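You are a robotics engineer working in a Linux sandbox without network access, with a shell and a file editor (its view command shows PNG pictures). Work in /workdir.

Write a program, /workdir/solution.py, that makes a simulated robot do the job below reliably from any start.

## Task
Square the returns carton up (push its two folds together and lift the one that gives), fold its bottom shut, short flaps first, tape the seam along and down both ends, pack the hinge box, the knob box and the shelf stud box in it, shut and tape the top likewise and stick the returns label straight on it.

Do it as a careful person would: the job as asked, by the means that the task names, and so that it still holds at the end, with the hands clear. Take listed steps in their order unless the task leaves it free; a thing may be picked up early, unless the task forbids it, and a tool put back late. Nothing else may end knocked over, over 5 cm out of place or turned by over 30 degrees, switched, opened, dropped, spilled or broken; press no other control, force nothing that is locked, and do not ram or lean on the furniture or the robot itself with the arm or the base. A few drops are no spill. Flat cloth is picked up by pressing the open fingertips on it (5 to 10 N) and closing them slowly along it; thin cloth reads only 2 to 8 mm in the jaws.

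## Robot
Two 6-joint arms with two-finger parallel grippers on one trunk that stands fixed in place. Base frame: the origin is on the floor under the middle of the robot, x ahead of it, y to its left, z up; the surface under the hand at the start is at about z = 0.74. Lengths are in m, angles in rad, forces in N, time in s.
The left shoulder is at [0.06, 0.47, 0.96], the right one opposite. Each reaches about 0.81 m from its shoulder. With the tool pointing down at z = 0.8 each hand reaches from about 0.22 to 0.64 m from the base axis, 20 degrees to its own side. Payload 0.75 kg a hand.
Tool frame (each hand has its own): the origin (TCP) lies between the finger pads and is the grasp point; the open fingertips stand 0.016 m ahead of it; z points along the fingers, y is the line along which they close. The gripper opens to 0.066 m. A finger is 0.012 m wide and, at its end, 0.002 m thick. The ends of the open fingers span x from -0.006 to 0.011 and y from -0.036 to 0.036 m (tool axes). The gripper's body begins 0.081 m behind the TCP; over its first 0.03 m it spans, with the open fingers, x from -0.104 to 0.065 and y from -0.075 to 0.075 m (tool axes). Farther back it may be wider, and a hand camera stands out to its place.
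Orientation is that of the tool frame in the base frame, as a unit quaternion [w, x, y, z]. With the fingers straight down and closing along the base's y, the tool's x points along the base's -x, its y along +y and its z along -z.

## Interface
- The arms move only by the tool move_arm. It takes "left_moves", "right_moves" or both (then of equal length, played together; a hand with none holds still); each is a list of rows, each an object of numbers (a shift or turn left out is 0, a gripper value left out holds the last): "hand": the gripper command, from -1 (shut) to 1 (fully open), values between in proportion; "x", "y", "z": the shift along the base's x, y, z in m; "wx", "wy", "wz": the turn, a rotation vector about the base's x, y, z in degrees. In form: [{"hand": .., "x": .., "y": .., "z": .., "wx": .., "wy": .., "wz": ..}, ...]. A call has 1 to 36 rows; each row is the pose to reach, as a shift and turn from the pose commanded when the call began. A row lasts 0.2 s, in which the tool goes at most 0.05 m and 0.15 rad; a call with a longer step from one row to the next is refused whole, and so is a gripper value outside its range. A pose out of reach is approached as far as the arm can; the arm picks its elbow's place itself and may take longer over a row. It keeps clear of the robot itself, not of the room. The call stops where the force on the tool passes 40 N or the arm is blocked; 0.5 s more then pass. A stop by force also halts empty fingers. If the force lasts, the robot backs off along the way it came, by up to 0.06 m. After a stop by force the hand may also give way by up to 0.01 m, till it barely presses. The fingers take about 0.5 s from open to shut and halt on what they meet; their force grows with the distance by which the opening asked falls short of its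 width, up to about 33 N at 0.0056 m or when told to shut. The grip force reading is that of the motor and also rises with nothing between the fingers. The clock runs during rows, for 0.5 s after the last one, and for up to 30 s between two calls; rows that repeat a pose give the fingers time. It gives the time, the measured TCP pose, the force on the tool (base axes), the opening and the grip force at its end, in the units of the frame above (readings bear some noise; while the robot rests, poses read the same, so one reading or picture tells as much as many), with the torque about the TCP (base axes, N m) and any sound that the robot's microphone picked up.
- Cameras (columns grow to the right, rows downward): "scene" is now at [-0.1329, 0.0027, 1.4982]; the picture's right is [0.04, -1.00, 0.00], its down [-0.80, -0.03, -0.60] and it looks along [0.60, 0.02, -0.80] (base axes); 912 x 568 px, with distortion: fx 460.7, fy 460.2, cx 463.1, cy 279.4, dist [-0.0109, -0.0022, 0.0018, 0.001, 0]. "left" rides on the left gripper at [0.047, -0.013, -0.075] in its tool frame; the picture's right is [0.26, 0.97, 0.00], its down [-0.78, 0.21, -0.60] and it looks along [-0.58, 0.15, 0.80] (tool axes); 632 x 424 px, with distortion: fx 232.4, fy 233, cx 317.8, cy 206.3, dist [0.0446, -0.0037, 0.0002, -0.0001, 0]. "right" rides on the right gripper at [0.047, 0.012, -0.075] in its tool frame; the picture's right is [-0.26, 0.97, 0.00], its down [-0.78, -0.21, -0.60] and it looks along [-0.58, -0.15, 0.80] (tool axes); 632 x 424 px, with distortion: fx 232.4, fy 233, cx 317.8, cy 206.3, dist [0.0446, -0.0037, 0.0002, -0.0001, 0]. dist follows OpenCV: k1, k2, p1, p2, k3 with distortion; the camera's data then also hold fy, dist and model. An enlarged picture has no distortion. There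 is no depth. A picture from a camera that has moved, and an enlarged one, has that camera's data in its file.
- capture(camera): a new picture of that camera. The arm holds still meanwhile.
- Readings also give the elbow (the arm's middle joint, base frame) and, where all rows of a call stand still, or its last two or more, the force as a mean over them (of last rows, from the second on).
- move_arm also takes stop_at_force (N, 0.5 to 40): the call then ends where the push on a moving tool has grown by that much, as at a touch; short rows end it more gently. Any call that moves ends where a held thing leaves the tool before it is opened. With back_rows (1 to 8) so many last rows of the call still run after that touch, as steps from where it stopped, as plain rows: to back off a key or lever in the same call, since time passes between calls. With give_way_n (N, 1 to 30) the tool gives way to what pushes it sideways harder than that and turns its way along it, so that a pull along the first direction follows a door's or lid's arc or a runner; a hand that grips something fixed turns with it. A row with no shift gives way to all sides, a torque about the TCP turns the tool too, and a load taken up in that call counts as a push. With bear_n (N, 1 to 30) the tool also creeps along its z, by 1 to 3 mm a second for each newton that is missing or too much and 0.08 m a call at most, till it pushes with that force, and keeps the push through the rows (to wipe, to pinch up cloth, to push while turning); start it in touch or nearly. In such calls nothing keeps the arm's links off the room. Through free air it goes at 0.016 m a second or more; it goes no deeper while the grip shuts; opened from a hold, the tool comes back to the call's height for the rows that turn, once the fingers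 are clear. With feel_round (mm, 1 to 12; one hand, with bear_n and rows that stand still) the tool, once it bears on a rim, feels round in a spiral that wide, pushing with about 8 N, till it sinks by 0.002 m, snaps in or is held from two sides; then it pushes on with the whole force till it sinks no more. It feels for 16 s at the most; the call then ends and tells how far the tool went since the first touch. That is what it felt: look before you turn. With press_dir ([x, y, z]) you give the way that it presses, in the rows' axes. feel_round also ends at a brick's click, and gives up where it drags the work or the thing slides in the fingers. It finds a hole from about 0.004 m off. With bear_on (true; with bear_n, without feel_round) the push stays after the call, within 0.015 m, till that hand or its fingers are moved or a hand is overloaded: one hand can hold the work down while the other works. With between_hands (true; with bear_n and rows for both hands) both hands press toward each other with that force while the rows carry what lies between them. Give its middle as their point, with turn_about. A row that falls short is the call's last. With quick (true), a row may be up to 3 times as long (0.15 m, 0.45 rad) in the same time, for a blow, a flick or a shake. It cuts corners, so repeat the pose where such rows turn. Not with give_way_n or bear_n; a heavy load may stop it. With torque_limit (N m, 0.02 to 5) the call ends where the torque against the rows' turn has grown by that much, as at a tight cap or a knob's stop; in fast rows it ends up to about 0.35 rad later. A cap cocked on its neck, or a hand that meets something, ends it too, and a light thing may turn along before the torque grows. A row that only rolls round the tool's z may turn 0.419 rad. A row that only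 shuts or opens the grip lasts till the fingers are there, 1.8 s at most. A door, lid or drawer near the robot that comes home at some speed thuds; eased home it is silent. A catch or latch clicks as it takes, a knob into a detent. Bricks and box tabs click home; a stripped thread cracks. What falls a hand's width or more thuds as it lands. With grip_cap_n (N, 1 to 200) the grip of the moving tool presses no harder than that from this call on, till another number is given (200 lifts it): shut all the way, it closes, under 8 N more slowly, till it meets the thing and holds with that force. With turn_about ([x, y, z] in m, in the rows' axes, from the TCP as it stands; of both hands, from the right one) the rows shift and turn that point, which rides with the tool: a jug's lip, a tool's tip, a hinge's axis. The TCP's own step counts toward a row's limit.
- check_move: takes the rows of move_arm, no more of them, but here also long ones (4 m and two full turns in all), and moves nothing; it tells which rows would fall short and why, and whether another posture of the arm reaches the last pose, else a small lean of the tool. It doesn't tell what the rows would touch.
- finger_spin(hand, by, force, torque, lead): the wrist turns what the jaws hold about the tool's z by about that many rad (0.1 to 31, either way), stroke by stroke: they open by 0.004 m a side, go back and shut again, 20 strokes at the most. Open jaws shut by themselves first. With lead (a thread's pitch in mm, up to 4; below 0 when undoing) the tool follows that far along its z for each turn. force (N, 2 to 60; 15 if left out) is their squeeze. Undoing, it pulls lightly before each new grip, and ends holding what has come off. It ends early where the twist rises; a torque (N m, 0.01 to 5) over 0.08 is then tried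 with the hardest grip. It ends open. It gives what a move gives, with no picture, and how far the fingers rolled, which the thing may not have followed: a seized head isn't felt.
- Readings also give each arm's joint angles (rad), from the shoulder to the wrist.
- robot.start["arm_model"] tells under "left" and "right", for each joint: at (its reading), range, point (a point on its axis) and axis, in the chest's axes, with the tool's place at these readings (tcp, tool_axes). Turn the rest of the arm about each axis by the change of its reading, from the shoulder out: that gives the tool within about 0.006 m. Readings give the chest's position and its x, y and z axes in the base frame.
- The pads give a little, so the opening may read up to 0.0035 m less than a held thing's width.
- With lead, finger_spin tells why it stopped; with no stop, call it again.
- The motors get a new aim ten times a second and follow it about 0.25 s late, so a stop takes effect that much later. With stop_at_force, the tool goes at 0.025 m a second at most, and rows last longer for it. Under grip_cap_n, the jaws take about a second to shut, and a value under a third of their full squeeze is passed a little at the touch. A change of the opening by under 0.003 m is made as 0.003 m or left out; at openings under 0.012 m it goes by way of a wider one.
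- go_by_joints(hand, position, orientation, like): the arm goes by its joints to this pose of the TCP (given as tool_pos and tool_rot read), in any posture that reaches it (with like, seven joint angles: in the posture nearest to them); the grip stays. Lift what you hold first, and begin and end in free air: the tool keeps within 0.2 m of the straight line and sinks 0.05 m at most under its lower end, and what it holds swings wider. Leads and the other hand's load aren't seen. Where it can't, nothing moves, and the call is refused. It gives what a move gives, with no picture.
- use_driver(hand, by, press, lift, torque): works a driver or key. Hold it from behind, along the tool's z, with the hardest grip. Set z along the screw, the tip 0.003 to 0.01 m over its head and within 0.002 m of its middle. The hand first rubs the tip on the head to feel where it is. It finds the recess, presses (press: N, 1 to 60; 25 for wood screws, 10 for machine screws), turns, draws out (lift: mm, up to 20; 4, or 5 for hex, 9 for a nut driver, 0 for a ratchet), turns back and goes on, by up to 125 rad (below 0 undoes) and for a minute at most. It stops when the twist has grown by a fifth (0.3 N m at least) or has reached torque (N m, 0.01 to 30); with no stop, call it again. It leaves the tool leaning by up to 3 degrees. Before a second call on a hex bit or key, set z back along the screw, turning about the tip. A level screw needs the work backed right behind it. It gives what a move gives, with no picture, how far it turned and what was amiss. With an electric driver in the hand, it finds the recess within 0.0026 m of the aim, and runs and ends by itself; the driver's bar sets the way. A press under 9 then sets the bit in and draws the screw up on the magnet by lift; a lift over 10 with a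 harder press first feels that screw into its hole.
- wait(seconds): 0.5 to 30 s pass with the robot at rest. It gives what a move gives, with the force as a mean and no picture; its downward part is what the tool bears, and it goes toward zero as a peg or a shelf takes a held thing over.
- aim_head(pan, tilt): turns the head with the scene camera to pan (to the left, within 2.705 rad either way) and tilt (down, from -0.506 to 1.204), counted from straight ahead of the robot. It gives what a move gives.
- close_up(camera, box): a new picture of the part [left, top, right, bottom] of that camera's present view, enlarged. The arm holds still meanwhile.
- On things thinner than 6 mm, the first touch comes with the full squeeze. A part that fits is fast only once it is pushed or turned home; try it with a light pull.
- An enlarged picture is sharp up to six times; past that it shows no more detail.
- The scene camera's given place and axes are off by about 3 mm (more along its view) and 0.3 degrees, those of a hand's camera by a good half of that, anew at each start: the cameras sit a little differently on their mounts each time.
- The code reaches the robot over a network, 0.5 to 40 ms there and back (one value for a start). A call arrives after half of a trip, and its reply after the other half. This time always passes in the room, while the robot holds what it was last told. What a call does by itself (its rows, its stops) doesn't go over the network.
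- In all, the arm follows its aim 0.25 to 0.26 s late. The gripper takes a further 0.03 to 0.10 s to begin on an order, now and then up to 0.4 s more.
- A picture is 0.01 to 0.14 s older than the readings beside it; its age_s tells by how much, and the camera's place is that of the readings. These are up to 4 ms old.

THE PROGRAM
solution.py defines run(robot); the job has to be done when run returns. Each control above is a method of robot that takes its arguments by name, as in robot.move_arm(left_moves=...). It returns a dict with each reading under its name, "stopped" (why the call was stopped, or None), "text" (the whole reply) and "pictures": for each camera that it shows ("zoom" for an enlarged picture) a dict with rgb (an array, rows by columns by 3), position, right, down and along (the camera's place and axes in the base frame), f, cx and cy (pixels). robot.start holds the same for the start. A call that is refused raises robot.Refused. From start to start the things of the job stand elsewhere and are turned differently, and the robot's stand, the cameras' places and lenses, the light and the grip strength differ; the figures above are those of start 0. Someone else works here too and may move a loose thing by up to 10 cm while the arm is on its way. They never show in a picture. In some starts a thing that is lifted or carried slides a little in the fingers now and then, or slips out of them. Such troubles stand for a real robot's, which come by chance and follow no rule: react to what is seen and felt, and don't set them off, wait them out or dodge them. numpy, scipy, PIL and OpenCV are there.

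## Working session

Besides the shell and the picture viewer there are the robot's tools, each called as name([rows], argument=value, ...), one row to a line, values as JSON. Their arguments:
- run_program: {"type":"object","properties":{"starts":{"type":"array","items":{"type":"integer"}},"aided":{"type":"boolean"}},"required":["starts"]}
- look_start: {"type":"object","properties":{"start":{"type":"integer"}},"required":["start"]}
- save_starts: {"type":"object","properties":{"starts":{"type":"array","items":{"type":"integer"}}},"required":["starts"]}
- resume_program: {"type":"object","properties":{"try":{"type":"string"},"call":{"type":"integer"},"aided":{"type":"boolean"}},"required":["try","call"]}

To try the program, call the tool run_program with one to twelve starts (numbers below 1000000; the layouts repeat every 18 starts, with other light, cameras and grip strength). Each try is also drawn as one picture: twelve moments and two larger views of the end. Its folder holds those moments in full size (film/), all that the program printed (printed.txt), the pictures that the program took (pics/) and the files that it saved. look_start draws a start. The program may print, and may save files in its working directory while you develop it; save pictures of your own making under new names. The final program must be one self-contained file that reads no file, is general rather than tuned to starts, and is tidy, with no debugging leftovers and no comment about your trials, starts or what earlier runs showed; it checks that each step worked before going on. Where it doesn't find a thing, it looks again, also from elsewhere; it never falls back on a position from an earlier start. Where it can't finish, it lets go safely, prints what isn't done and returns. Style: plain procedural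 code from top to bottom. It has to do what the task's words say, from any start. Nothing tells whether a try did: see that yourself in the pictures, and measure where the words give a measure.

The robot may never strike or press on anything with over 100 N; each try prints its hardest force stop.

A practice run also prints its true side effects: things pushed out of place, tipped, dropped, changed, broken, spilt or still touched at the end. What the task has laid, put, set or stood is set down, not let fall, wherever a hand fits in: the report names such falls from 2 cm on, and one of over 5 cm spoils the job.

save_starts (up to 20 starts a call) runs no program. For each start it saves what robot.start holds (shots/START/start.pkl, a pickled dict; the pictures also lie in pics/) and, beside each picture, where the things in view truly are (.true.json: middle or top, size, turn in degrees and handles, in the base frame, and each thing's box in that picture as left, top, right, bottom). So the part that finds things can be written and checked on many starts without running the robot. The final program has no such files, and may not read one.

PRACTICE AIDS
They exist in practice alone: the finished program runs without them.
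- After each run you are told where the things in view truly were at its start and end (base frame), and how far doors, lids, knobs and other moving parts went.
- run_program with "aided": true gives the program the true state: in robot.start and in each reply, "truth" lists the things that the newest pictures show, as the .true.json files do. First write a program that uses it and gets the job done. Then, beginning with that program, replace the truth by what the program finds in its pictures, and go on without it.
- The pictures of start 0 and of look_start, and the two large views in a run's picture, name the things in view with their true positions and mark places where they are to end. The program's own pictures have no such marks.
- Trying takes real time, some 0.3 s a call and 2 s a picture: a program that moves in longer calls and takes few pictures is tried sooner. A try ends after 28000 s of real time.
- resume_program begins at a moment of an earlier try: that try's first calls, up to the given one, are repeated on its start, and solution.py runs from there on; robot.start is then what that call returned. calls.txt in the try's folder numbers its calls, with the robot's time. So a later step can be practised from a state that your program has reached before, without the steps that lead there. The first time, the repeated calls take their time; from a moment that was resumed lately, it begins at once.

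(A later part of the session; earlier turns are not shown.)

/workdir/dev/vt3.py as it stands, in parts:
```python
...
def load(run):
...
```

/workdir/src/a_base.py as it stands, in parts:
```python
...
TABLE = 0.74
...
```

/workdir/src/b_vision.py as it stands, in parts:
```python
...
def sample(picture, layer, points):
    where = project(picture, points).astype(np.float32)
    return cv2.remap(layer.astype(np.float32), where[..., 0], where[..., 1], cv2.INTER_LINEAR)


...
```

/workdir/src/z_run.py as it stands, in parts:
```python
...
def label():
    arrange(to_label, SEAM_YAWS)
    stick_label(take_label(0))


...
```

run_program(starts=[0,1,2,4], aided=true)

```text
start 0: the program ran to its end; ended at 1371 s after 991 calls; force stops 1, the hardest at 47 N; side effects: none; picture: runs/099_start0/film.png
truly, at the start (base frame, m): returns carton middle [0.375, -0.132, 0.742], turned -90.0 degrees; hinge box middle [0.338, 0.208, 0.759], turned -56.0 degrees; returns carton inside top [0.331, -0.133, 0.818], turned -90.0 degrees; knob box middle [0.325, 0.058, 0.759], turned 24.0 degrees; shelf stud box middle [0.531, 0.038, 0.754], turned 117.0 degrees; returns label middle [0.523, 0.204, 0.815], turned -117.0 degrees; returns carton left wall middle [0.375, -0.097, 0.748], turned to 2.0 degrees (shut 90.0, open 0.0); returns carton left bottom flap middle [0.29, -0.098, 0.748], turned to 0.0 degrees (shut 90.0, open 0.0); returns carton front bottom flap middle [0.287, -0.133, 0.742], turned to 0.0 degrees (shut 90.0, open 0.0); label feeder middle [0.546, 0.193, 0.777], turned -117.0 degrees; returns carton left top flap middle [0.46, -0.097, 0.748], turned to 0.0 degrees (shut 90.0, open 0.0); returns carton front top flap middle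 [0.464, -0.132, 0.742], turned to 0.0 degrees (shut 90.0, open 0.0); returns carton back wall middle [0.376, -0.282, 0.751], turned to 178.0 degrees (shut 90.0, open 0.0); returns carton back bottom flap middle [0.288, -0.283, 0.751], turned to 0.0 degrees (shut 90.0, open 0.0); returns carton back top flap middle [0.465, -0.282, 0.751], turned to 0.0 degrees (shut 90.0, open 0.0)
truly, at the end (base frame, m): returns carton middle [0.376, 0.056, 0.792], turned -15.0 degrees; shelf stud box middle [0.362, -0.022, 0.797], turned 75.0 degrees; returns label middle [0.522, 0.205, 0.815], turned -117.0 degrees; blue tape gun middle [0.498, -0.538, 0.769], turned 10.0 degrees
truly, parts that move: returns carton left wall turns from 90 (shut) to 0 (open) degrees: 2 at the start, 2 to 135 on the way, 89.8 at the end; returns carton left bottom flap turns from 90 (shut) to 0 (open) degrees: 0 at the start, -7.8 to 152.5 on the way, 89.7 at the end; returns carton front bottom flap turns from 90 (shut) to 0 (open) degrees: 0 at the start, 0 to 90.4 on the way, 90 at the end; returns carton left top flap turns from 90 (shut) to 0 (open) degrees: 0 at the start, -5.8 to 136.3 on the way, 89.9 at the end; returns carton front top flap turns from 90 (shut) to 0 (open) degrees: 0 at the start, -114.9 to 90.3 on the way, 90.2 at the end; returns carton back wall turns from 90 (shut) to 0 (open) degrees: 178 at the start, 45 to 178 on the way, 90.2 at the end; returns carton back bottom flap turns from 90 (shut) to 0 (open) degrees: 0 at the start, -8.2 to 90.4 on the way, 90 at the end; returns carton back top flap turns from 90 (shut) to 0 (open) degrees: 0 at the start, -112 to 90.3 on the way, 90.1 at the end
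 stop); the commanded pose 
Trying again, because the tape gun is not in the hand
   MOVED #609 hinge box [-12.  44.   0.] 0 hand 0.07
Trying again, because the hinge box is not under the hand
   MOVED #611 hinge box [-4. 18.  0.] -1 hand 0.10
   MOVED #703 returns carton [-14.   6.   0.] -4 hand 0.22
   MOVED #703 hinge box [-19.   5.   0.] -4 hand 0.21
   MOVED #703 knob box [-18.   9.   0.] -3 hand 0.21
   MOVED #703 shelf stud box [-18.   7.   0.] -3 hand 0.20
   MOVED #706 hinge box [13. -4.  0.] 1 hand 0.08
   MOVED #706 knob box [12. -4.  0.] 0 hand 0.07
   MOVED #706 shelf stud box [14. -5.  1.] -1 hand 0.07
Stopped, because the fingers have caught the feeder. Not done: labelling it.

start 1: the program ran to its end; ended at 1434 s after 1055 calls; force stops 2, the hardest at 51 N; side effects: none; picture: runs/099_start1/film.png
truly, at the start (base frame, m): returns carton middle [0.434, -0.083, 0.742], turned -79.0 degrees; hinge box middle [0.262, 0.247, 0.759], turned 177.0 degrees; returns carton inside top [0.39, -0.092, 0.818], turned -79.0 degrees; knob box middle [0.282, 0.078, 0.759], turned 100.0 degrees; shelf stud box middle [0.428, 0.098, 0.754], turned -31.0 degrees; returns label middle [0.401, 0.24, 0.815], turned -64.0 degrees; returns carton left bottom flap middle [0.344, -0.065, 0.748], turned to 0.0 degrees (shut 90.0, open 0.0); returns carton front bottom flap middle [0.347, -0.1, 0.742], turned to 0.0 degrees (shut 90.0, open 0.0); returns carton left wall middle [0.427, -0.049, 0.748], turned to 2.0 degrees (shut 90.0, open 0.0); returns carton back bottom flap middle [0.375, -0.247, 0.751], turned to 0.0 degrees (shut 90.0, open 0.0); label feeder middle [0.424, 0.252, 0.777], turned -64.0 degrees; returns carton back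 wall middle [0.462, -0.23, 0.751], turned to 178.0 degrees (shut 90.0, open 0.0); returns carton left top flap middle [0.511, -0.032, 0.748], turned to 0.0 degrees (shut 90.0, open 0.0); returns carton front top flap middle [0.521, -0.066, 0.742], turned to 0.0 degrees (shut 90.0, open 0.0); returns carton back top flap middle [0.55, -0.213, 0.751], turned to 0.0 degrees (shut 90.0, open 0.0); leaflet middle [0.72, -0.114, 0.873], turned -78.0 degrees
truly, at the end (base frame, m): returns carton middle [0.371, -0.031, 0.793], turned 171.0 degrees; hinge box middle [0.403, 0.066, 0.765], turned -98.0 degrees; returns carton inside top [0.383, 0.045, 0.748], turned 171.0 degrees; knob box middle [0.345, 0.021, 0.766], turned 91.0 degrees; shelf stud box middle [0.587, 0.215, 0.754], turned -88.0 degrees; returns label middle [0.401, 0.24, 0.815], turned -64.0 degrees; blue tape gun middle [0.495, -0.548, 0.769], turned 19.0 degrees
truly, parts that move: returns carton left bottom flap turns from 90 (shut) to 0 (open) degrees: 0 at the start, -13.4 to 149.1 on the way, 89.7 at the end; returns carton front bottom flap turns from 90 (shut) to 0 (open) degrees: 0 at the start, 0 to 90.3 on the way, 89.9 at the end; returns carton left wall turns from 90 (shut) to 0 (open) degrees: 2 at the start, 2 to 135 on the way, 87.5 at the end; returns carton back bottom flap turns from 90 (shut) to 0 (open) degrees: 0 at the start, -10.1 to 90.5 on the way, 89.9 at the end; returns carton back wall turns from 90 (shut) to 0 (open) degrees: 178 at the start, 45 to 178 on the way, 92.5 at the end; returns carton left top flap turns from 90 (shut) to 0 (open) degrees: 0 at the start, -2 to 0 on the way, -1 at the end; returns carton front top flap turns from 90 (shut) to 0 (open)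 degrees: 0 at the start, -114.7 to 3.4 on the way, -62.8 at the end; returns carton back top flap turns from 90 (shut) to 0 (open) degrees: 0 at the start, -95.6 to 6.4 on the way, -51.3 at the end
ecause the long flaps have not come down
   MOVED #203 returns carton [ 99. 101.   0.] 19 hand 0.52
Trying again, because the knob box has not come to stand
   STOP #966 stopped in row 1 (left hand): the force on the tool passed its limit at 51 N (the readings are from after the stop); the commanded pose i
   STOP #968 stopped in row 1 (left hand): the force on the tool passed its limit at 46 N (the readings are from after the stop); the commanded pose i
Trying again, because I cannot find the shelf stud box
Trying again, because I cannot find the shelf stud box
Stopped, because I cannot find the shelf stud box. Not done: packing the boxes, folding its top shut, taping its top, labelling it.

start 2: the program ran to its end; ended at 382 s after 246 calls; force stops 3, the hardest at 49 N; side effects: none; picture: runs/099_start2/film.png
truly, at the start (base frame, m): returns carton middle [0.482, -0.081, 0.742], turned -95.0 degrees; hinge box middle [0.424, 0.277, 0.759], turned 153.0 degrees; returns carton inside top [0.437, -0.078, 0.818], turned -95.0 degrees; knob box middle [0.405, 0.121, 0.759], turned -10.0 degrees; shelf stud box middle [0.553, 0.091, 0.754], turned 23.0 degrees; returns label middle [0.602, 0.258, 0.815], turned -66.0 degrees; returns carton back bottom flap middle [0.381, -0.223, 0.751], turned to 0.0 degrees (shut 90.0, open 0.0); returns carton front bottom flap middle [0.393, -0.074, 0.742], turned to 0.0 degrees (shut 90.0, open 0.0); returns carton left bottom flap middle [0.4, -0.039, 0.748], turned to 0.0 degrees (shut 90.0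, open 0.0); returns carton back wall middle [0.469, -0.231, 0.751], turned to 178.0 degrees (shut 90.0, open 0.0); returns carton left wall middle [0.485, -0.046, 0.748], turned to 2.0 degrees (shut 90.0, open 0.0); label feeder middle [0.626, 0.268, 0.777], turned -66.0 degrees; returns carton back top flap middle [0.558, -0.238, 0.751], turned to 0.0 degrees (shut 90.0, open 0.0); returns carton left top flap middle [0.569, -0.053, 0.748], turned to 0.0 degrees (shut 90.0, open 0.0); returns carton front top flap middle [0.57, -0.088, 0.742], turned to 0.0 degrees (shut 90.0, open 0.0)
truly, at the end (base frame, m): returns carton middle [0.419, -0.156, 0.866], turned -20.0 degrees; hinge box middle [0.419, 0.321, 0.759], turned 27.0 degrees; returns carton inside top [0.446, -0.084, 0.911], turned -20.0 degrees; knob box middle [0.358, 0.399, 0.759], turned -153.0 degrees; shelf stud box middle [0.518, 0.394, 0.754], turned -61.0 degrees; returns label middle [0.602, 0.258, 0.815], turned -66.0 degrees; blue tape gun middle [0.527, -0.463, 0.769], turned 10.0 degrees
truly, parts that move: returns carton back bottom flap turns from 90 (shut) to 0 (open) degrees: 0 at the start, -7.5 to 90.4 on the way, 52.6 at the end; returns carton front bottom flap turns from 90 (shut) to 0 (open) degrees: 0 at the start, -0.3 to 71.6 on the way, 38 at the end; returns carton left bottom flap turns from 90 (shut) to 0 (open) degrees: 0 at the start, -7.4 to 152.4 on the way, 92.7 at the end; returns carton back wall turns from 90 (shut) to 0 (open) degrees: 178 at the start, 45 to 178 on the way, 87.6 at the end; returns carton left wall turns from 90 (shut) to 0 (open) degrees: 2 at the start, 2 to 135 on the way, 92.4 at the end; returns carton back top flap turns from 90 (shut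) to 0 (open) degrees: 0 at the start, -3.2 to 4.8 on the way, 0.5 at the end; returns carton left top flap turns from 90 (shut) to 0 (open) degrees: 0 at the start, -1.9 to 0 on the way, -1.3 at the end; returns carton front top flap turns from 90 (shut) to 0 (open) degrees: 0 at the start, -4.9 to 8.1 on the way, 1.5 at the end
orce on the tool passed its limit at 49 N (the readings are from after the stop); the commanded pose 
Trying again, because the fingers have missed the handle of the tape gun
   STOP #229 stopped in row 5 (right hand): the force on the tool passed its limit at 49 N (the readings are from after the stop); the commanded pose 
Trying again, because the fingers have missed the handle of the tape gun
   STOP #238 stopped in row 5 (right hand): the force on the tool passed its limit at 43 N (the readings are from after the stop); the commanded pose 
Stopped, because the fingers have missed the handle of the tape gun. Not done: taping its bottom, packing the boxes, folding its top shut, taping its

start 4: the program ran to its end; ended at 201 s after 177 calls; force stops 3, the hardest at 48 N; side effects: none; picture: runs/099_start4/film.png
truly, at the start (base frame, m): hinge box middle [0.503, 0.21, 0.759], turned -86.0 degrees; returns carton inside top [0.389, -0.153, 0.818], turned -91.0 degrees; knob box middle [0.385, 0.104, 0.759], turned 10.0 degrees; shelf stud box middle [0.616, 0.061, 0.754], turned -178.0 degrees; returns label middle [0.605, 0.189, 0.815], turned -106.0 degrees; returns carton left bottom flap middle [0.349, -0.117, 0.748], turned to 0.0 degrees (shut 90.0, open 0.0); returns carton front bottom flap middle [0.345, -0.152, 0.742], turned to 0.0 degrees (shut 90.0, open 0.0); returns carton left wall middle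 [0.434, -0.118, 0.748], turned to 2.0 degrees (shut 90.0, open 0.0); returns carton back bottom flap middle [0.343, -0.302, 0.751], turned to 0.0 degrees (shut 90.0, open 0.0); returns carton left top flap middle [0.519, -0.12, 0.748], turned to 0.0 degrees (shut 90.0, open 0.0); returns carton front top flap middle [0.523, -0.155, 0.742], turned to 0.0 degrees (shut 90.0, open 0.0); returns carton back wall middle [0.432, -0.303, 0.751], turned to 178.0 degrees (shut 90.0, open 0.0); returns carton back top flap middle [0.52, -0.305, 0.751], turned to 0.0 degrees (shut 90.0, open 0.0)
truly, at the end (base frame, m): hinge box middle [0.503, 0.21, 0.759], turned -86.0 degrees; returns carton inside top [0.389, -0.153, 0.818], turned -91.0 degrees; knob box middle [0.368, 0.282, 0.759], turned -150.0 degrees; shelf stud box middle [0.616, 0.061, 0.754], turned -178.0 degrees; returns label middle [0.605, 0.189, 0.815], turned -106.0 degrees; blue tape gun middle [0.516, -0.514, 0.769], turned 7.0 degrees; returns carton right wall middle [0.431, -0.339, 0.744], turned to 2.0 degrees (shut 90.0, open 0.0); returns carton back bottom flap middle [0.343, -0.302, 0.751], turned to 0.0 degrees (shut 90.0, open 0.0)
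truly, parts that move: returns carton left bottom flap turns from 90 (shut) to 0 (open) degrees: 0 at the start, 0 to 0 on the way, 0 at the end; returns carton front bottom flap turns from 90 (shut) to 0 (open) degrees: 0 at the start, 0 to 0 on the way, 0 at the end; returns carton left wall turns from 90 (shut) to 0 (open) degrees: 2 at the start, 2 to 2 on the way, 2 at the end; returns carton back bottom flap turns from 90 (shut) to 0 (open) degrees: 0 at the start, 0 to 0 on the way, 0 at the end; returns carton left top flap turns from 90 (shut) to 0 (open) degrees: 0 at the start, 0 to 0 on the way, 0 at the end; returns carton front top flap turns from 90 (shut) to 0 (open) degrees: 0 at the start, 0 to 0 on the way, 0 at the end; returns carton back wall turns from 90 (shut) to 0 (open) degrees: 178 at the start, 178 to 178 on the way, 178 at the end; returns carton back top flap turns from 90 (shut) to 0 (open) degrees: 0 at the start, 0 to 0 on the way, 0 at the end
ause the knob box has not come to stand
   STOP #82 stopped in row 1 (left hand): the force on the tool passed its limit at 40 N (the readings are from after the stop); the commanded pose is
Trying again, because the knob box has not come to stand
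   STOP #126 stopped in row 1 (left hand): the force on the tool passed its limit at 41 N (the readings are from after the stop); the commanded pose i
Stopped, because the knob box has not come to stand. Not done: clearing the table, squaring the carton up, folding its bottom shut, taping its bottom,
   STOP #171 stopped in row 1 (left hand): the force on the tool passed its limit at 48 N (the readings are from after the stop); the commanded pose i
```

```bash
cd /workdir && grep -vE '^    #' runs/099_start0/log.txt | cut -c1-170 | grep -vE 'choose|carton #' | head -150
```

```text
   label [0.523 0.201] -27 err [-0. -3.] 0.1
   gun [ 0.502 -0.544] 10 err [ 2. -2.] -0.4 1
   hinge box #9 [0.34  0.205] -56 err [ 2. -3.] 0.1
   knob box #11 [0.326 0.055] 24 err [ 1. -3.] -0.0
   shelf stud box #13 [0.533 0.035] -64 err [ 2. -3.] -0.5
MARK 16 survey t=5 real=21  
   knob box #17 [0.327 0.055] 24 err [ 2. -3.] 0.0
   took knob box 24 16 #27 l[0.324 0.057 0.801] lag[  1 -10  15] F[ 0  2 -3] o44 r[ 0.284 -0.624  1.034] lag[-3 -1 -4] F[ 3 -2  1] o66
      box-tip [ 4.  7. -7.] 2
Trying again, because the knob box has not come to stand
   knob box #61 [0.327 0.054] 24 err [ 1. -3.] -0.2
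   took knob box 24 16 #70 l[0.326 0.056 0.8  ] lag[  1 -11  16] F[-1  1 -4] o44 r[ 0.283 -0.623  1.035] lag[-2 -2 -5] F[ 2 -1  2] o66
      box-tip [ 3.  8. -7.] 2
   knob box #86 [0.396 0.319] -61 err [ 1. -3.] -0.2
MARK 86 shift_box t=89 real=100  
   shelf stud box #87 [0.533 0.035] -64 err [ 2. -3.] -0.5
   MOVED #98 shelf stud box [-14.   6.   0.] 1 hand 0.04
   shelf stud box #101 [0.512 0.042] -62 err [ 2. -3.] 0.1
MARK 101 shift_box t=108 real=113  
   shelf stud box #102 [0.511 0.042] -63 err [ 1. -3.] -0.7
   took shelf stud box -63 16 #112 l[0.507 0.031 0.793] lag[ 5 -7 28] F[ 0  0 -3] o41 r[ 0.283 -0.623  1.035] lag[-2 -2 -5] F[ 2 -2  2] o66
      box-tip [17.  5. -9.] 2
   shelf stud box #129 [0.598 0.319] -32 err [ 1. -3.] -0.7
MARK 129 shift_box t=139 real=139  
MARK 160 push_folds t=192 real=187 O[ 0.388 -0.173  0.798] y-86.6 t[ 1.   0.1 -0. ] th46.8 
   SHORT #168 right hand out of reach, approached as far as the arm can: row 1 (row 1: the arm can't take that pose from this posture; short by 0.0 m and 0.052 rad)
MARK 171 stand_up t=218 real=209 O[ 0.327 -0.174  0.866] y-90.0 t[-0. -0. -1.] th43.2 
MARK 186 make_square t=258 real=252  
MARK 192 lay_short_flaps t=276 real=266 O[ 0.345 -0.07   0.866] y-93.0 t[-0. -0. -1.] th90.6 lb=63 rb=62 
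MARK 199 sink_short_flaps t=307 real=305 O[ 0.343 -0.066  0.866] y-92.0 t[-0. -0. -1.] th89.6 lb=93 rb=92 
MARK 210 arrange t=328 real=324 O[ 0.39  -0.067  0.866] y-14.0 t[-0. -0. -1.] th87.4 lb=93 rb=92 
MARK 227 fold_long t=345 real=344 O[ 0.386 -0.062  0.866] y-13.0 t[-0. -0. -1.] th87.5 bb=83 fb=90 ft=3 lb=93 rb=92 
   gun [ 0.502 -0.544] 10 no truth 1
MARK 235 take_gun t=360 real=367 O[ 0.386 -0.062  0.866] y-13.0 t[-0. -0. -1.] th87.5 bb=83 fb=90 ft=3 lb=93 
   sight #239 roller [-7.  8. -6.] turn [ 0. -2. -3.]
   sight #255 roller [ 4. -8. -9.] turn [-0. -3. -0.]
   rolled #276 roller [-4.  0.  8.] lag [-3.  0.  3.] F[4. 2. 6.] o22
   tape #280 ..#.###### near wall False
   sight #282 roller [ -1.  -1. -12.] turn [ 0. -4. -2.]
   wall done
   gun [ 0.497 -0.546] 10 err [ 2. -3.] -0.3 1
MARK 302 put_gun_back t=430 real=464 O[ 0.382 -0.052  0.866] y-9.0 t[-0. -0. -1.] th87.4 bb=90 fb=90 lb=93 
   tape #309 ....###### near wall False
MARK 325 arrange t=468 real=501 O[ 0.369 -0.045  0.866] y174.0 t[-0. -0. -1.] th87.4 bb=90 fb=90 lb=93 rb=92 
   gun [ 0.498 -0.545] 10 err [ 3. -2.] -0.1 1
MARK 341 take_gun t=491 real=527 O[ 0.369 -0.045  0.866] y174.0 t[-0. -0. -1.] th87.4 bb=90 fb=90 lb=93 
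   sight #345 roller [-3. -0. -8.] turn [-0. -2.  0.]
   sight #357 roller [  1. -10.  -8.] turn [-0. -2.  1.]
   rolled #377 roller [16.  0.  8.] lag [-3.  0.  0.] F[4. 2. 6.] o22
   tape #381 #.##.##### near wall False
   sight #383 roller [  0.  -6. -16.] turn [ 0. -5.  0.]
   wall done
   gun [ 0.499 -0.544] 10 err [ 3. -2.] -0.0 1
MARK 403 put_gun_back t=556 real=614 O[ 0.365 -0.038  0.866] y178.0 t[-0. -0. -1.] th87.4 bb=90 fb=90 lb=93 
   SHORT #405 left hand out of reach, approached as far as the arm can: row 1 (row 1: the arm can't take that pose from this posture; short by 0.0 m and 0.052 rad)
   tape #411 ########## near wall False
   STOP #425 stopped in row 1 (right hand): the force on the tool passed its limit at 47 N (the readings are from after the stop); the commanded pose is now the measured 
MARK 448 arrange t=627 real=690 O[ 0.337 -0.035  0.866] y-16.0 t[-0. -0. -1.] th87.6 bb=90 fb=90 lb=92 rb=91 
   gun [ 0.499 -0.544] 10 err [ 3. -2.] -0.0 1
MARK 463 take_gun t=649 real=713 O[ 0.337 -0.035  0.866] y-16.0 t[-0. -0. -1.] th87.6 bb=90 fb=90 lb=92 
Trying again, because the tape gun is not in the hand
   SHORT #472 right hand out of reach, approached as far as the arm can: row 1 (row 1: the arm can't take that pose from this posture; short by 0.0 m and 0.07 rad)
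   gun [ 0.514 -0.535] 11 err [ 1. -2.] -0.4 1
MARK 476 put_gun_back t=673 real=745 O[ 0.337 -0.035  0.866] y-16.0 t[-0. -0. -1.] th87.6 bb=90 fb=90 lb=92 
   gun [ 0.514 -0.535] 11 err [ 1. -2.] -0.4 1
MARK 487 take_gun t=692 real=767 O[ 0.337 -0.035  0.866] y-16.0 t[-0. -0. -1.] th87.6 bb=90 fb=90 lb=92 
   sight #491 roller [-5. -3. -0.] turn [-0. -0.  1.]
   sight #505 roller [  1. -23.  -2.] turn [-0. -1.  5.]
   sight #509 roller [ -3. -31.  -4.] turn [-0. -2.  8.]
   wall done
   gun [ 0.498 -0.543] 10 err [ 3. -2.] -0.8 1
MARK 529 put_gun_back t=740 real=832 O[ 0.336 -0.035  0.866] y-15.0 t[-0. -0. -1.] th87.6 bb=90 fb=90 lb=92 
   tape #536 ########## near wall True
MARK 551 arrange t=779 real=870 O[ 0.371 -0.043  0.866] y173.0 t[-0. -0. -1.] th87.6 bb=90 fb=90 lb=92 rb=91 
   tape #554 ########## near wall True
MARK 554 tape_seam t=784 real=874  
MARK 593 arrange t=826 real=915 O[ 0.368 -0.043  0.866] y171.0 t[-0. -0. -1.] th87.6 bb=90 fb=90 lb=92 rb=91 
MARK 601 turn_over t=851 real=939 O[ 0.342 -0.052  0.792] y-9.0 t[-0. -0.  1.] th87.6 bb=90 fb=90 lb=90 
MARK 607 spread_flaps t=861 real=949 O[ 0.339 -0.05   0.792] y-8.0 t[-0. -0.  1.] th87.6 bb=90 bt=-62 fb=90 ft=-64 rb=90 
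   hinge box #608 [0.34  0.206] -56 err [ 2. -2.] 0.1
   MOVED #609 hinge box [-12.  44.   0.] 0 hand 0.07
Trying again, because the hinge box is not under the hand
   MOVED #611 hinge box [-4. 18.  0.] -1 hand 0.10
   hinge box #619 [0.321 0.276] -57 err [ 1. -2.] -0.3
   took hinge box 123 16 #629 l[0.313 0.278 0.81 ] lag[ 4 -5  4] F[-1  0 -5] o51 r[ 0.28  -0.623  1.02 ] lag[ 1 -2 10] F[ 0  0 -2] o66
      box-tip [ 1. -5. -6.] 2
MARK 645 pack_box t=908 real=993 O[ 0.339 -0.05   0.792] y-8.0 t[-0. -0.  1.] th87.6 bb=90 bt=-62 fb=90 ft=-64 rb=90 
   knob box #646 [0.396 0.319] -61 err [ 1. -3.] 0.2
   took knob box -61 16 #654 l[0.39  0.313 0.809] lag[ 9 -2  5] F[-1  0 -4] o44 r[ 0.28  -0.623  1.02 ] lag[ 1 -2 10] F[ 0  0 -2] o66
      box-tip [16.  1. -9.] 2
MARK 669 pack_box t=936 real=1022 O[ 0.343 -0.052  0.792] y-8.0 t[-0. -0.  1.] th87.6 bb=90 bt=-62 fb=90 ft=-64 lb=90 
   shelf stud box #677 [0.598 0.318] -31 err [ 1. -4.] -0.1
   took shelf stud box -31 16 #688 l[0.6   0.317 0.798] lag[ 9 -3 19] F[ 0  1 -4] o41 r[ 0.28  -0.623  1.02 ] lag[ 1 -2 10] F[ 0 -1 -2] o66
      box-tip [15.  3. -5.] 2
MARK 701 pack_box t=970 real=1054 O[ 0.343 -0.052  0.792] y-8.0 t[-0. -0.  1.] th87.6 bb=90 bt=-62 fb=90 ft=-64 rb=90 
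   MOVED #703 returns carton [-14.   6.   0.] -4 hand 0.22
   MOVED #703 hinge box [-19.   5.   0.] -4 hand 0.21
   MOVED #703 knob box [-18.   9.   0.] -3 hand 0.21
   MOVED #703 shelf stud box [-18.   7.   0.] -3 hand 0.20
   MOVED #706 hinge box [13. -4.  0.] 1 hand 0.08
   MOVED #706 knob box [12. -4.  0.] 0 hand 0.07
   MOVED #706 shelf stud box [14. -5.  1.] -1 hand 0.07
MARK 708 fold_short t=1004 real=1096 O[ 0.336 -0.049  0.792] y-12.0 t[-0. -0.  1.] th87.6 bt=-62 fb=90 ft=-64 lb=90 lt=82 rb=90 rt=81 
MARK 727 fold_long t=1025 real=1126 O[ 0.336 -0.045  0.792] y-13.0 t[-0. -0.  1.] th89.8 bb=90 bt=90 fb=90 ft=80 lb=90 lt=90 rt=90 
   gun [ 0.498 -0.543] 10 err [ 3. -2.] -0.7 1
MARK 742 take_gun t=1046 real=1162 O[ 0.336 -0.045  0.792] y-13.0 t[-0. -0.  1.] th89.8 bb=90 bt=90 fb=90 ft=80 lb=90 lt=90 rt=90 
   sight #745 roller [-1. -2.  4.] turn [0. 1. 0.]
   sight #757 roller [  5. -11.  -0.] turn [ 0. -0.  1.]
   rolled #778 roller [-7. -0.  9.] lag [-2.  1.  2.] F[4. 2. 3.] o22
   tape #782 ....###### near wall False
   sight #784 roller [ 2. -5. -5.] turn [ 0. -2. -1.]
   wall done
   gun [ 0.502 -0.547] 10 err [ 2. -2.] -0.2 1
MARK 804 put_gun_back t=1111 real=1280 O[ 0.336 -0.045  0.792] y-13.0 t[-0. -0.  1.] th89.7 bb=90 bt=90 fb=90 ft=90 lb=90 lt=90 rt=90 
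   tape #811 ....###### near wall False
MARK 827 arrange t=1150 real=1322 O[ 0.343 -0.041  0.792] y174.0 t[-0. -0.  1.] th89.7 bb=90 bt=90 fb=90 ft=90 lb=90 lt=90 rt=90 
   gun [ 0.503 -0.547] 10 no truth 1
MARK 851 take_gun t=1180 real=1369 O[ 0.343 -0.041  0.792] y174.0 t[-0. -0.  1.] th89.8 bb=90 bt=90 fb=90 ft=90 lb=90 lt=90 rt=90 
   sight #854 roller [-0.  0. -7.] turn [ 0. -3. -0.]
   sight #864 roller [ 7. -7. -7.] turn [-0. -3.  0.]
   rolled #883 roller [14.  0.  9.] lag [-3.  1. -0.] F[4. 2. 6.] o22
   tape #887 #.######## near wall True
   sight #889 roller [  1.  -5. -11.] turn [ 0. -4. -1.]
   wall done
   gun [ 0.501 -0.54 ] 10 no truth 1
MARK 906 put_gun_back t=1240 real=1470 O[ 0.343 -0.041  0.792] y174.0 t[-0. -0.  1.] th89.8 bb=90 bt=90 fb=90 ft=90 lb=90 lt=90 rt=90 
   tape #913 ########## near wall True
MARK 927 arrange t=1277 real=1505 O[ 0.354 -0.034  0.792] y0.0 t[-0. -0.  1.] th89.8 bb=90 bt=90 fb=90 ft=90 lb=90 lt=90 rt=90 
   tape #930 ########## near wall True
MARK 930 tape_seam t=1282 real=1509  
MARK 970 arrange t=1338 real=1563 O[ 0.356 -0.018  0.792] y-15.0 t[-0. -0.  1.] th89.8 bb=90 bt=90 fb=90 ft=90 lb=90 lt=90 rt=90 
   label [0.522 0.201] -27 err [-1. -3.] 0.2
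Stopped, because the fingers have caught the feeder. Not done: labelling it.
```

```bash
cd /workdir && grep -vE '^    #' runs/099_start1/log.txt | cut -c1-150 | grep -vE 'choose|carton #|sight|   gun|box-tip|rolled|wall done|take_gun|put_gun' | sed 's/t\[-0. -0. .*1.\] //' | head -120
```

```text
   label [0.407 0.236] 26 err [ 6. -4.] -0.3
   hinge box #9 [0.268 0.244] -2 err [ 6. -3.] 0.6
   knob box #11 [0.289 0.075] -82 err [ 7. -3.] -1.7
   shelf stud box #13 [0.435 0.096] -30 err [ 7. -2.] 1.0
MARK 16 survey t=4 real=21  
   knob box #17 [0.289 0.075] -81 err [ 7. -3.] -0.8
   took knob box -81 16 #28 l[0.28  0.08  0.808] lag[  4 -10  14] F[ 0  1 -4] o44 r[ 0.285 -0.624  1.035] lag[-4 -1 -5] F[ 3 -1  0] o66
   knob box #42 [0.3   0.355] -89 err [ 9. -2.] -0.6
MARK 42 shift_box t=39 real=48  
   shelf stud box #43 [0.435 0.095] -30 err [ 7. -3.] 1.1
   took shelf stud box -30 16 #54 l[0.431 0.104 0.8  ] lag[ 8 -7 17] F[-1  0 -2] o41 r[ 0.285 -0.624  1.035] lag[-4 -1 -5] F[ 3 -2  1] o66
   shelf stud box #68 [0.595 0.212] -87 err [ 8. -3.] 0.9
MARK 68 shift_box t=69 real=77  
MARK 82 drag_flat t=84 real=93 O[ 0.411 -0.173  0.746] y-87.7 t[ 1.  0. -0.] th2.0 
MARK 113 push_folds t=135 real=143 O[ 0.41  -0.154  0.795] y-86.6 t[ 1.   0.1 -0. ] th42.9 
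MARK 123 stand_up t=160 real=162  
MARK 138 make_square t=200 real=203  
MARK 144 lay_short_flaps t=218 real=217 O[ 0.353 -0.09   0.866] y-88.0 th89.1 lb=61 rb=64 
MARK 150 sink_short_flaps t=248 real=248 O[ 0.349 -0.091  0.866] y-87.0 th87.8 lb=91 rb=92 
MARK 184 arrange t=293 real=296 O[ 0.392 -0.088  0.866] y-10.0 th87.4 lb=91 rb=92 
Trying again, because the long flaps have not come down
   MOVED #203 returns carton [ 99. 101.   0.] 19 hand 0.52
MARK 219 arrange t=342 real=345 O[0.465 0.03  0.866] y91.0 th87.4 bb=48 fb=42 lb=90 rb=92 
MARK 225 sink_short_flaps t=373 real=373 O[0.403 0.023 0.866] y90.0 th87.6 bb=48 fb=38 lb=90 rb=92 
MARK 263 arrange t=430 real=429 O[ 0.405 -0.062  0.866] y170.0 th87.4 bb=48 fb=38 lb=90 rb=92 
MARK 280 fold_long t=447 real=445 O[ 0.404 -0.067  0.866] y170.0 th87.4 bb=90 fb=85 lb=90 rb=92 
   tape #328 .....##### near wall False
   tape #359 ....###### near wall False
MARK 385 arrange t=577 real=610 O[ 0.379 -0.058  0.866] y-11.0 th87.4 bb=90 fb=90 lb=90 rb=92 
   tape #439 ##.#.##### near wall False
   tape #469 ########## near wall False
MARK 484 arrange t=701 real=773 O[ 0.358 -0.063  0.866] y166.0 th87.4 bb=90 fb=90 lb=90 rb=92 
   tape #548 ########## near wall True
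MARK 579 arrange t=826 real=920 O[ 0.361 -0.064  0.866] y-18.0 th87.4 bb=90 fb=90 lb=90 rb=91 
   tape #582 ########## near wall False
MARK 619 arrange t=880 real=976 O[ 0.381 -0.069  0.866] y168.0 th87.4 bb=90 fb=90 lb=90 rb=91 
   tape #679 ########## near wall True
MARK 707 arrange t=999 real=1118 O[ 0.383 -0.073  0.866] y-13.0 th87.4 bb=90 fb=90 lb=90 rb=91 
   tape #710 ########## near wall False
MARK 739 arrange t=1045 real=1164 O[ 0.384 -0.079  0.866] y164.0 th87.4 bb=90 fb=90 lb=90 rb=91 
   tape #803 ########## near wall True
MARK 841 arrange t=1183 real=1321 O[ 0.396 -0.085  0.866] y-13.0 th87.4 bb=90 fb=90 lb=90 rb=91 
   tape #844 ########## near wall True
MARK 844 tape_seam t=1187 real=1324  
MARK 880 arrange t=1229 real=1366 O[ 0.4   -0.088  0.866] y-9.0 th87.4 bb=90 fb=90 lb=90 rb=91 
MARK 887 turn_over t=1253 real=1389 O[ 0.366 -0.054  0.793] y173.0 th87.5 bb=90 fb=90 rb=90 
MARK 894 spread_flaps t=1264 real=1401 O[ 0.364 -0.048  0.793] y174.0 th87.5 bb=90 bt=-52 fb=90 ft=-64 
   hinge box #895 [0.268 0.245] -2 err [ 6. -2.] 0.6
   took hinge box 178 16 #906 l[0.251 0.257 0.812] lag[ 7 -5  3] F[ 0  1 -4] o51 r[ 0.352 -0.215  0.938] lag[ 2 -1  0] F[ 2  2 -1] o66
MARK 923 pack_box t=1296 real=1429 O[ 0.365 -0.049  0.792] y174.0 th87.5 bb=90 bt=-52 fb=90 ft=-64 lb=90 
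   knob box #924 [0.299 0.355] -88 err [ 8. -2.] -0.4
   took knob box -88 16 #933 l[0.283 0.35  0.811] lag[ 6 -2  1] F[-1  0 -4] o44 r[ 0.352 -0.215  0.938] lag[ 2 -1  0] F[3 3 0] o66
Trying again, because the knob box has not come to stand
   STOP #966 stopped in row 1 (left hand): the force on the tool passed its limit at 51 N (the readings are from after the stop); the commanded pose i
   STOP #968 stopped in row 1 (left hand): the force on the tool passed its limit at 46 N (the readings are from after the stop); the commanded pose i
   knob box #974 [0.3   0.356] -87 err [ 9. -2.] -0.3
   took knob box -87 16 #983 l[0.283 0.353 0.812] lag[ 5 -3  6] F[ 0 -1 -4] o44 r[ 0.283 -0.62   1.029] lag[-2 -5  1] F[ 1  0 -1] o66
MARK 1001 pack_box t=1384 real=1515 O[0.38  0.045 0.793] y171.0 th87.5 bb=90 bt=-51 fb=90 ft=-63 rb=90 
Trying again, because I cannot find the shelf stud box
Trying again, because I cannot find the shelf stud box
Stopped, because I cannot find the shelf stud box. Not done: packing the boxes, folding its top shut, taping its top, labelling it.
```

```bash
cd /workdir && grep -vE '^    #' runs/099_start2/log.txt | cut -c1-150 | grep -vE 'sight|box-tip|rolled|wall done' | tail -32; grep -vE '^    #' runs/099_start4/log.txt | cut -c1-150 | head -20
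```

```text
MARK 119 drag_flat t=133 real=134 O[ 0.425 -0.093  0.746] y-90.6 t[ 1. -0. -0.] th2.0 
   carton #120 [ 0.424 -0.105] -90.6 [] m0.95 err [ -1. -12.] -0.0  th2.0 
   carton #152 [ 0.436 -0.104] -89.1 [49.] m0.98 err [  1. -32.] -0.3  th45.5 
MARK 152 push_folds t=186 real=183 O[ 0.435 -0.072  0.797] y-88.9 t[ 1.  0. -0.] th45.5 
   carton #154 [ 0.436 -0.104] -88.9 [49.] m0.98 err [  1. -32.] -0.1  th45.5 
   choose to_stand [ 0.43 -0.11] -90 28
MARK 162 stand_up t=211 real=204  
   carton #163 [ 0.394 -0.069] -86.4 [36.  4.  0.  0.  2.] m0.95   
   choose to_fold_short [ 0.41 -0.06] -90 25
   carton #176 [ 0.397 -0.07 ] -90.6 [93.  8. -2.  0. -1.] m0.93   
MARK 176 make_square t=250 real=246  
MARK 182 lay_short_flaps t=268 real=260 O[ 0.388 -0.067  0.866] y-91.0 t[-0. -0. -1.] th89.7 lb=62 rb=62 
   carton #183 [ 0.392 -0.074] -91.6 [ 2.  0. 73. 74.] m0.93 err [ 4. -7.] -0.6  th89.7 lb=62 rb=62 
MARK 188 sink_short_flaps t=298 real=295 O[ 0.385 -0.073  0.866] y-92.0 t[-0. -0. -1.] th87.6 lb=93 rb=92 
   carton #189 [ 0.388 -0.079] -93.7 [ 4.  0. 91. 90.] m0.97 err [ 3. -7.] -1.7  th87.6 lb=93 rb=92 
   choose to_turn [ 0.42 -0.05] 0 25
   choose to_shut [ 0.42 -0.08] -20 25
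   carton #194 [ 0.445 -0.046] -42.6 [ 2.  1. 87. 94.] m0.94 err [ 8. -9.] -0.6  th87.4 lb=93 rb=92 
   carton #198 [ 0.436 -0.087] -19.0 [-0.  1. 90. 90.] m0.93 err [ 2. -6.] -0.0  th87.4 lb=93 rb=92 
MARK 198 arrange t=317 real=314 O[ 0.434 -0.081  0.866] y-19.0 t[-0. -0. -1.] th87.4 lb=93 rb=92 
   carton #199 [ 0.437 -0.087] -19.0 [ 0.  1. 91. 90.] m0.93 err [ 2. -6.] 0.0  th87.4 lb=93 rb=92 
   carton #215 [ 0.447 -0.09 ] -17.2 [] m0.85 err [ 3. -7.] -0.2  th92.4 bb=90 bt=-3 fb=38 ft=8 lb=99 rb=92 
MARK 215 fold_long t=334 real=336 O[ 0.444 -0.084  0.866] y-17.0 t[-0. -0. -1.] th92.4 bb=90 bt=-3 fb=38 ft=8 lb=99 rb=92 
   gun [ 0.497 -0.464] 4 err [  4. -11.] 0.1 1
   STOP #220 stopped in row 5 (right hand): the force on the tool passed its limit at 49 N (the readings are from after the stop); the commanded pose 
Trying again, because the fingers have missed the handle of the tape gun
   gun [ 0.509 -0.464] 4 err [  4. -11.] -0.0 1
   STOP #229 stopped in row 5 (right hand): the force on the tool passed its limit at 49 N (the readings are from after the stop); the commanded pose 
Trying again, because the fingers have missed the handle of the tape gun
   gun [ 0.521 -0.467] 6 err [  5. -11.] 0.4 1
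   STOP #238 stopped in row 5 (right hand): the force on the tool passed its limit at 43 N (the readings are from after the stop); the commanded pose 
Stopped, because the fingers have missed the handle of the tape gun. Not done: taping its bottom, packing the boxes, folding its top shut, taping its 
   label [0.61  0.186] -16 err [ 5. -3.] -0.2
   gun [ 0.525 -0.509] 7 err [9. 5.] -0.5 1
   hinge box #9 [0.51  0.206] -84 err [ 7. -4.] 2.4
   knob box #11 [0.393 0.101] 10 err [ 8. -3.] -0.1
   shelf stud box #13 [0.624 0.059] 3 err [ 8. -2.] 0.7
   carton #15 [ 0.438 -0.235] -90.8 [] m0.93   
   carton #16 [ 0.438 -0.234] -90.4 [] m0.94   
MARK 16 survey t=4 real=21  
   knob box #17 [0.393 0.101] 10 err [ 8. -3.] -0.1
   took knob box 10 16 #28 l[0.386 0.1   0.801] lag[  5 -11  17] F[ 0  0 -4] o44 r[ 0.282 -0.623  1.036] lag[-1 -2 -6] F[ 3 -1  2] o66
      box-tip [ 8. 12. -7.] 3
   knob box #43 [0.363 0.282] 28 err [ 8. -4.] -0.2
MARK 43 shift_box t=43 real=51  
   knob box #44 [0.363 0.282] 28 err [ 8. -4.] -0.0
   took knob box 28 16 #52 l[0.353 0.282 0.809] lag[ 7 -7  7] F[ 0  0 -3] o45 r[ 0.282 -0.623  1.036] lag[-1 -2 -6] F[ 3 -2  1] o66
      box-tip [ 5. 10. -7.] 2
Trying again, because the knob box has not come to stand
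   STOP #82 stopped in row 1 (left hand): the force on the tool passed its limit at 40 N (the readings are from after the stop); the commanded pose is
   knob box #88 [0.369 0.281] 28 err [ 8. -4.] -0.4
   took knob box 28 16 #96 l[0.362 0.28  0.809] lag[ 4 -3  8] F[ 0  0 -3] o45 r[ 0.281 -0.626  1.032] lag[ 1  1 -2] F[ 2 -2  1] o66
```

```bash
cd /workdir
python3 - <<'P'
import pickle,json,glob
P=pickle.load(open('runs/099_start4/pics.pkl','rb'))
for n,pic,T,s,r in P:
    if 'dist' in pic and pic['f']<300:
        print(n,{k:v for k,v in pic.items() if k!='rgb'})
        for t in T.values(): print('  ',t)
        print(r['left_joint angles'])
        break
st=pickle.load(open(glob.glob('shots/0/start.pkl')[0],'rb'))
print(st['arm_model']['left'])
P
```

```text
21 {'position': array([0.3385, 0.0777, 0.8866]), 'right': array([-0.405 ,  0.9115, -0.0731]), 'down': array([0.5377, 0.302 , 0.7872]), 'along': array([ 0.7396,  0.2794, -0.6124]), 'f': 232.4, 'cx': 317.8, 'cy': 206.3, 'fy': 233.0, 'dist': array([ 0.0446, -0.0037,  0.0002, -0.0001,  0.    ]), 'model': 'radial', 'age_s': 0.024}
   {'name': 'returns carton', 'centre': [0.434, -0.154, 0.742], 'size': [0.22, 0.101, 0.004], 'yaw': -91.0, 'tilt': 0, 'foot_top_z': [0.74, 0.743]}
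   {'name': 'hinge box', 'centre': [0.503, 0.21, 0.759], 'size': [0.1, 0.052, 0.038], 'yaw': -86.0, 'tilt': 0, 'foot_top_z': [0.74, 0.778]}
   {'name': 'returns carton inside', 'top': [0.389, -0.153, 0.818], 'size': [0.208, 0.138], 'yaw': -91.0}
   {'name': 'knob box', 'centre': [0.385, 0.104, 0.759], 'size': [0.08, 0.045, 0.038], 'yaw': 10.0, 'tilt': 0, 'foot_top_z': [0.74, 0.778]}
   {'name': 'shelf stud box', 'centre': [0.616, 0.061, 0.754], 'size': [0.065, 0.042, 0.028], 'yaw': -178.0, 'tilt': 0, 'foot_top_z': [0.74, 0.768]}
   {'name': 'returns label', 'centre': [0.605, 0.189, 0.815], 'size': [0.076, 0.114, 0.0], 'yaw': -106.0, 'tilt': 0, 'foot_top_z': [0.814, 0.816]}
   {'name': 'label feeder', 'centre': [0.63, 0.182, 0.777], 'size': [0.12, 0.118, 0.075], 'yaw': -106.0, 'tilt': 0, 'foot_top_z': [0.74, 0.815]}
   {'name': 'returns carton left wall', 'centre': [0.434, -0.118, 0.748], 'moves': 'turns', 'axis': [-1.0, 0.02, 0.0], 'pivot': [0.433, -0.193, 0.749], 'now': 2.0, 'shut_open': [90.0, 0.0]}
   {'name': 'returns carton left bottom flap', 'centre': [0.349, -0.117, 0.748], 'handles': [[0.319, -0.141, 0.749]], 'moves': 'turns', 'axis': [-0.02, -1.0, 0.03], 'pivot': [0.388, -0.118, 0.748], 'now': 0.0, 'shut_open': [90.0, 0.0]}
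   {'name': 'returns carton left top flap', 'centre': [0.519, -0.12, 0.748], 'handles': [[0.549, -0.12, 0.748]], 'moves': 'turns', 'axis': [0.02, 1.0, -0.03], 'pivot': [0.481, -0.119, 0.748], 'now': 0.0, 'shut_open': [90.0, 0.0]}
   {'name': 'returns carton front bottom flap', 'centre': [0.345, -0.152, 0.742], 'handles': [[0.316, -0.116, 0.742]], 'moves': 'turns', 'axis': [0.02, 1.0, 0.0], 'pivot': [0.383, -0.153, 0.742], 'now': 0.0, 'shut_open': [90.0, 0.0]}
   {'name': 'returns carton front top flap', 'centre': [0.523, -0.155, 0.742], 'handles': [[0.552, -0.155, 0.742]], 'moves': 'turns', 'axis': [-0.02, -1.0, 0.0], 'pivot': [0.484, -0.154, 0.742], 'now': 0.0, 'shut_open': [90.0, 0.0]}
   {'name': 'blue tape gun', 'centre': [0.516, -0.514, 0.769], 'size': [0.307, 0.125, 0.058], 'yaw': 7.0, 'tilt': 0, 'foot_top_z': [0.74, 0.798], 'handles': [[0.426, -0.543, 0.769]]}
   {'name': 'returns carton back wall', 'centre': [0.432, -0.303, 0.751], 'moves': 'turns', 'axis': [-1.0, 0.02, 0.0], 'pivot': [0.43, -0.413, 0.749], 'now': 178.0, 'shut_open': [90.0, 0.0]}
   {'name': 'returns carton back bottom flap', 'centre': [0.343, -0.302, 0.751], 'handles': [[0.312, -0.337, 0.751]], 'moves': 'turns', 'axis': [-0.02, -1.0, 0.0], 'pivot': [0.381, -0.303, 0.751], 'now': 0.0, 'shut_open': [90.0, 0.0]}
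   {'name': 'returns carton back top flap', 'centre': [0.52, -0.305, 0.751], 'handles': [[0.55, -0.305, 0.751]], 'moves': 'turns', 'axis': [0.02, 1.0, 0.0], 'pivot': [0.482, -0.304, 0.751], 'now': 0.0, 'shut_open': [90.0, 0.0]}
[0.92, 0.599, 0.0, 1.515, -0.311, 0.918, 1.265]
{'at': [0.7299, 0.22899, 0.0, 1.51582, 0.00332, 1.41738, 0.7271], 'range': [[-3.05433, 3.05433], [-1.81514, 1.22173], [0.0, 0.0], [0.03491, 3.10669], [-3.05433, 3.05433], [-1.8326, 2.19911], [-3.05433, 3.05433]], 'point': [[0.06, 0.47, -0.048], [0.06, 0.47, 0.0], [0.06, 0.47, 0.0], [0.154, 0.3859, 0.2786], [0.3008, 0.2546, 0.244], [0.3742, 0.1889, 0.2267], [0.3723, 0.1901, 0.122]], 'axis': [[0.0, 0.0, -1.0], [0.6668, 0.7453, 0.0], [0.0, 0.0, 0.0], [0.6668, 0.7453, 0.0], [-0.734, 0.6567, 0.1732], [0.6663, 0.7457, -0.0033], [0.0176, -0.0113, 0.9998]], 'slides': [False, False, False, False, False, False, False], 'tcp': [0.3707, 0.1912, 0.027], 'tool_axes': [[-0.9999, 0.0014, 0.0168], [0.0016, 0.9999, 0.0113], [-0.0168, 0.0113, -0.9998]]}
```

```bash
cd /workdir && cat > dev/hc1.py <<'P'
import pickle,sys
exec(''.join(open('/workdir/src/'+f).read() for f in ('a_base.py','b_vision.py')))
np.set_printoptions(precision=3,suppress=True,linewidth=190)
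def load(run):
    P=pickle.load(open(run+'/pics.pkl','rb'))
    for n,pic,T,s,r in P:
        pic['rgb']=cv2.imdecode(pic['rgb'],1)
        for k in ('position','right','down','along'): pic[k]=np.asarray(pic[k],float)
    return P
def ortho(pic,x0,x1,y0,y1,step=0.001,z=TABLE):
    g=np.stack(np.meshgrid(np.arange(x1,x0,-step),np.arange(y1,y0,-step),z,indexing='ij'),-1)[:,:,0]
    return sample(pic,pic['rgb'],g),g
if __name__=='__main__':
    P=load('runs/099_start4')
    print([(n,round(p['f'])) for n,p,*_ in P][:30])
    a=[p for n,p,*_ in P if n==17][0]; b=[p for n,p,*_ in P if n==21][0]
    out=[]
    for p in (a,b):
        o,_=ortho(p,0.28,0.62,-0.1,0.32,0.0007); g=np.log(o.mean(2)+4); hp=cv2.GaussianBlur(g,(0,0),1)-cv2.GaussianBlur(g,(0,0),8)
        out.append(np.hstack([o[...,::-1],np.dstack([np.clip(128+hp*2000,0,255)]*3)]))
    cv2.imwrite('m.png',np.vstack(out))
P
python3 dev/hc1.py; python3 -c "import cv2; print(cv2.__version__, hasattr(cv2,'SIFT_create'))"
```

```text
[(3, 475), (4, 475), (5, 1837), (6, 475), (7, 1894), (8, 475), (9, 1807), (10, 475), (11, 1692), (12, 475), (13, 1970), (14, 475), (15, 1145), (16, 1148), (17, 1685), (21, 232), (24, 232), (43, 1607), (44, 1625), (47, 232), (49, 232), (88, 1625), (90, 232), (92, 232), (132, 1632), (136, 232), (139, 232)]
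4.12.0 True[ WARN:0@0.998] global loadsave.cpp:1063 imwrite_ Unsupported depth image for selected encoder is fallbacked to CV_8U.
```

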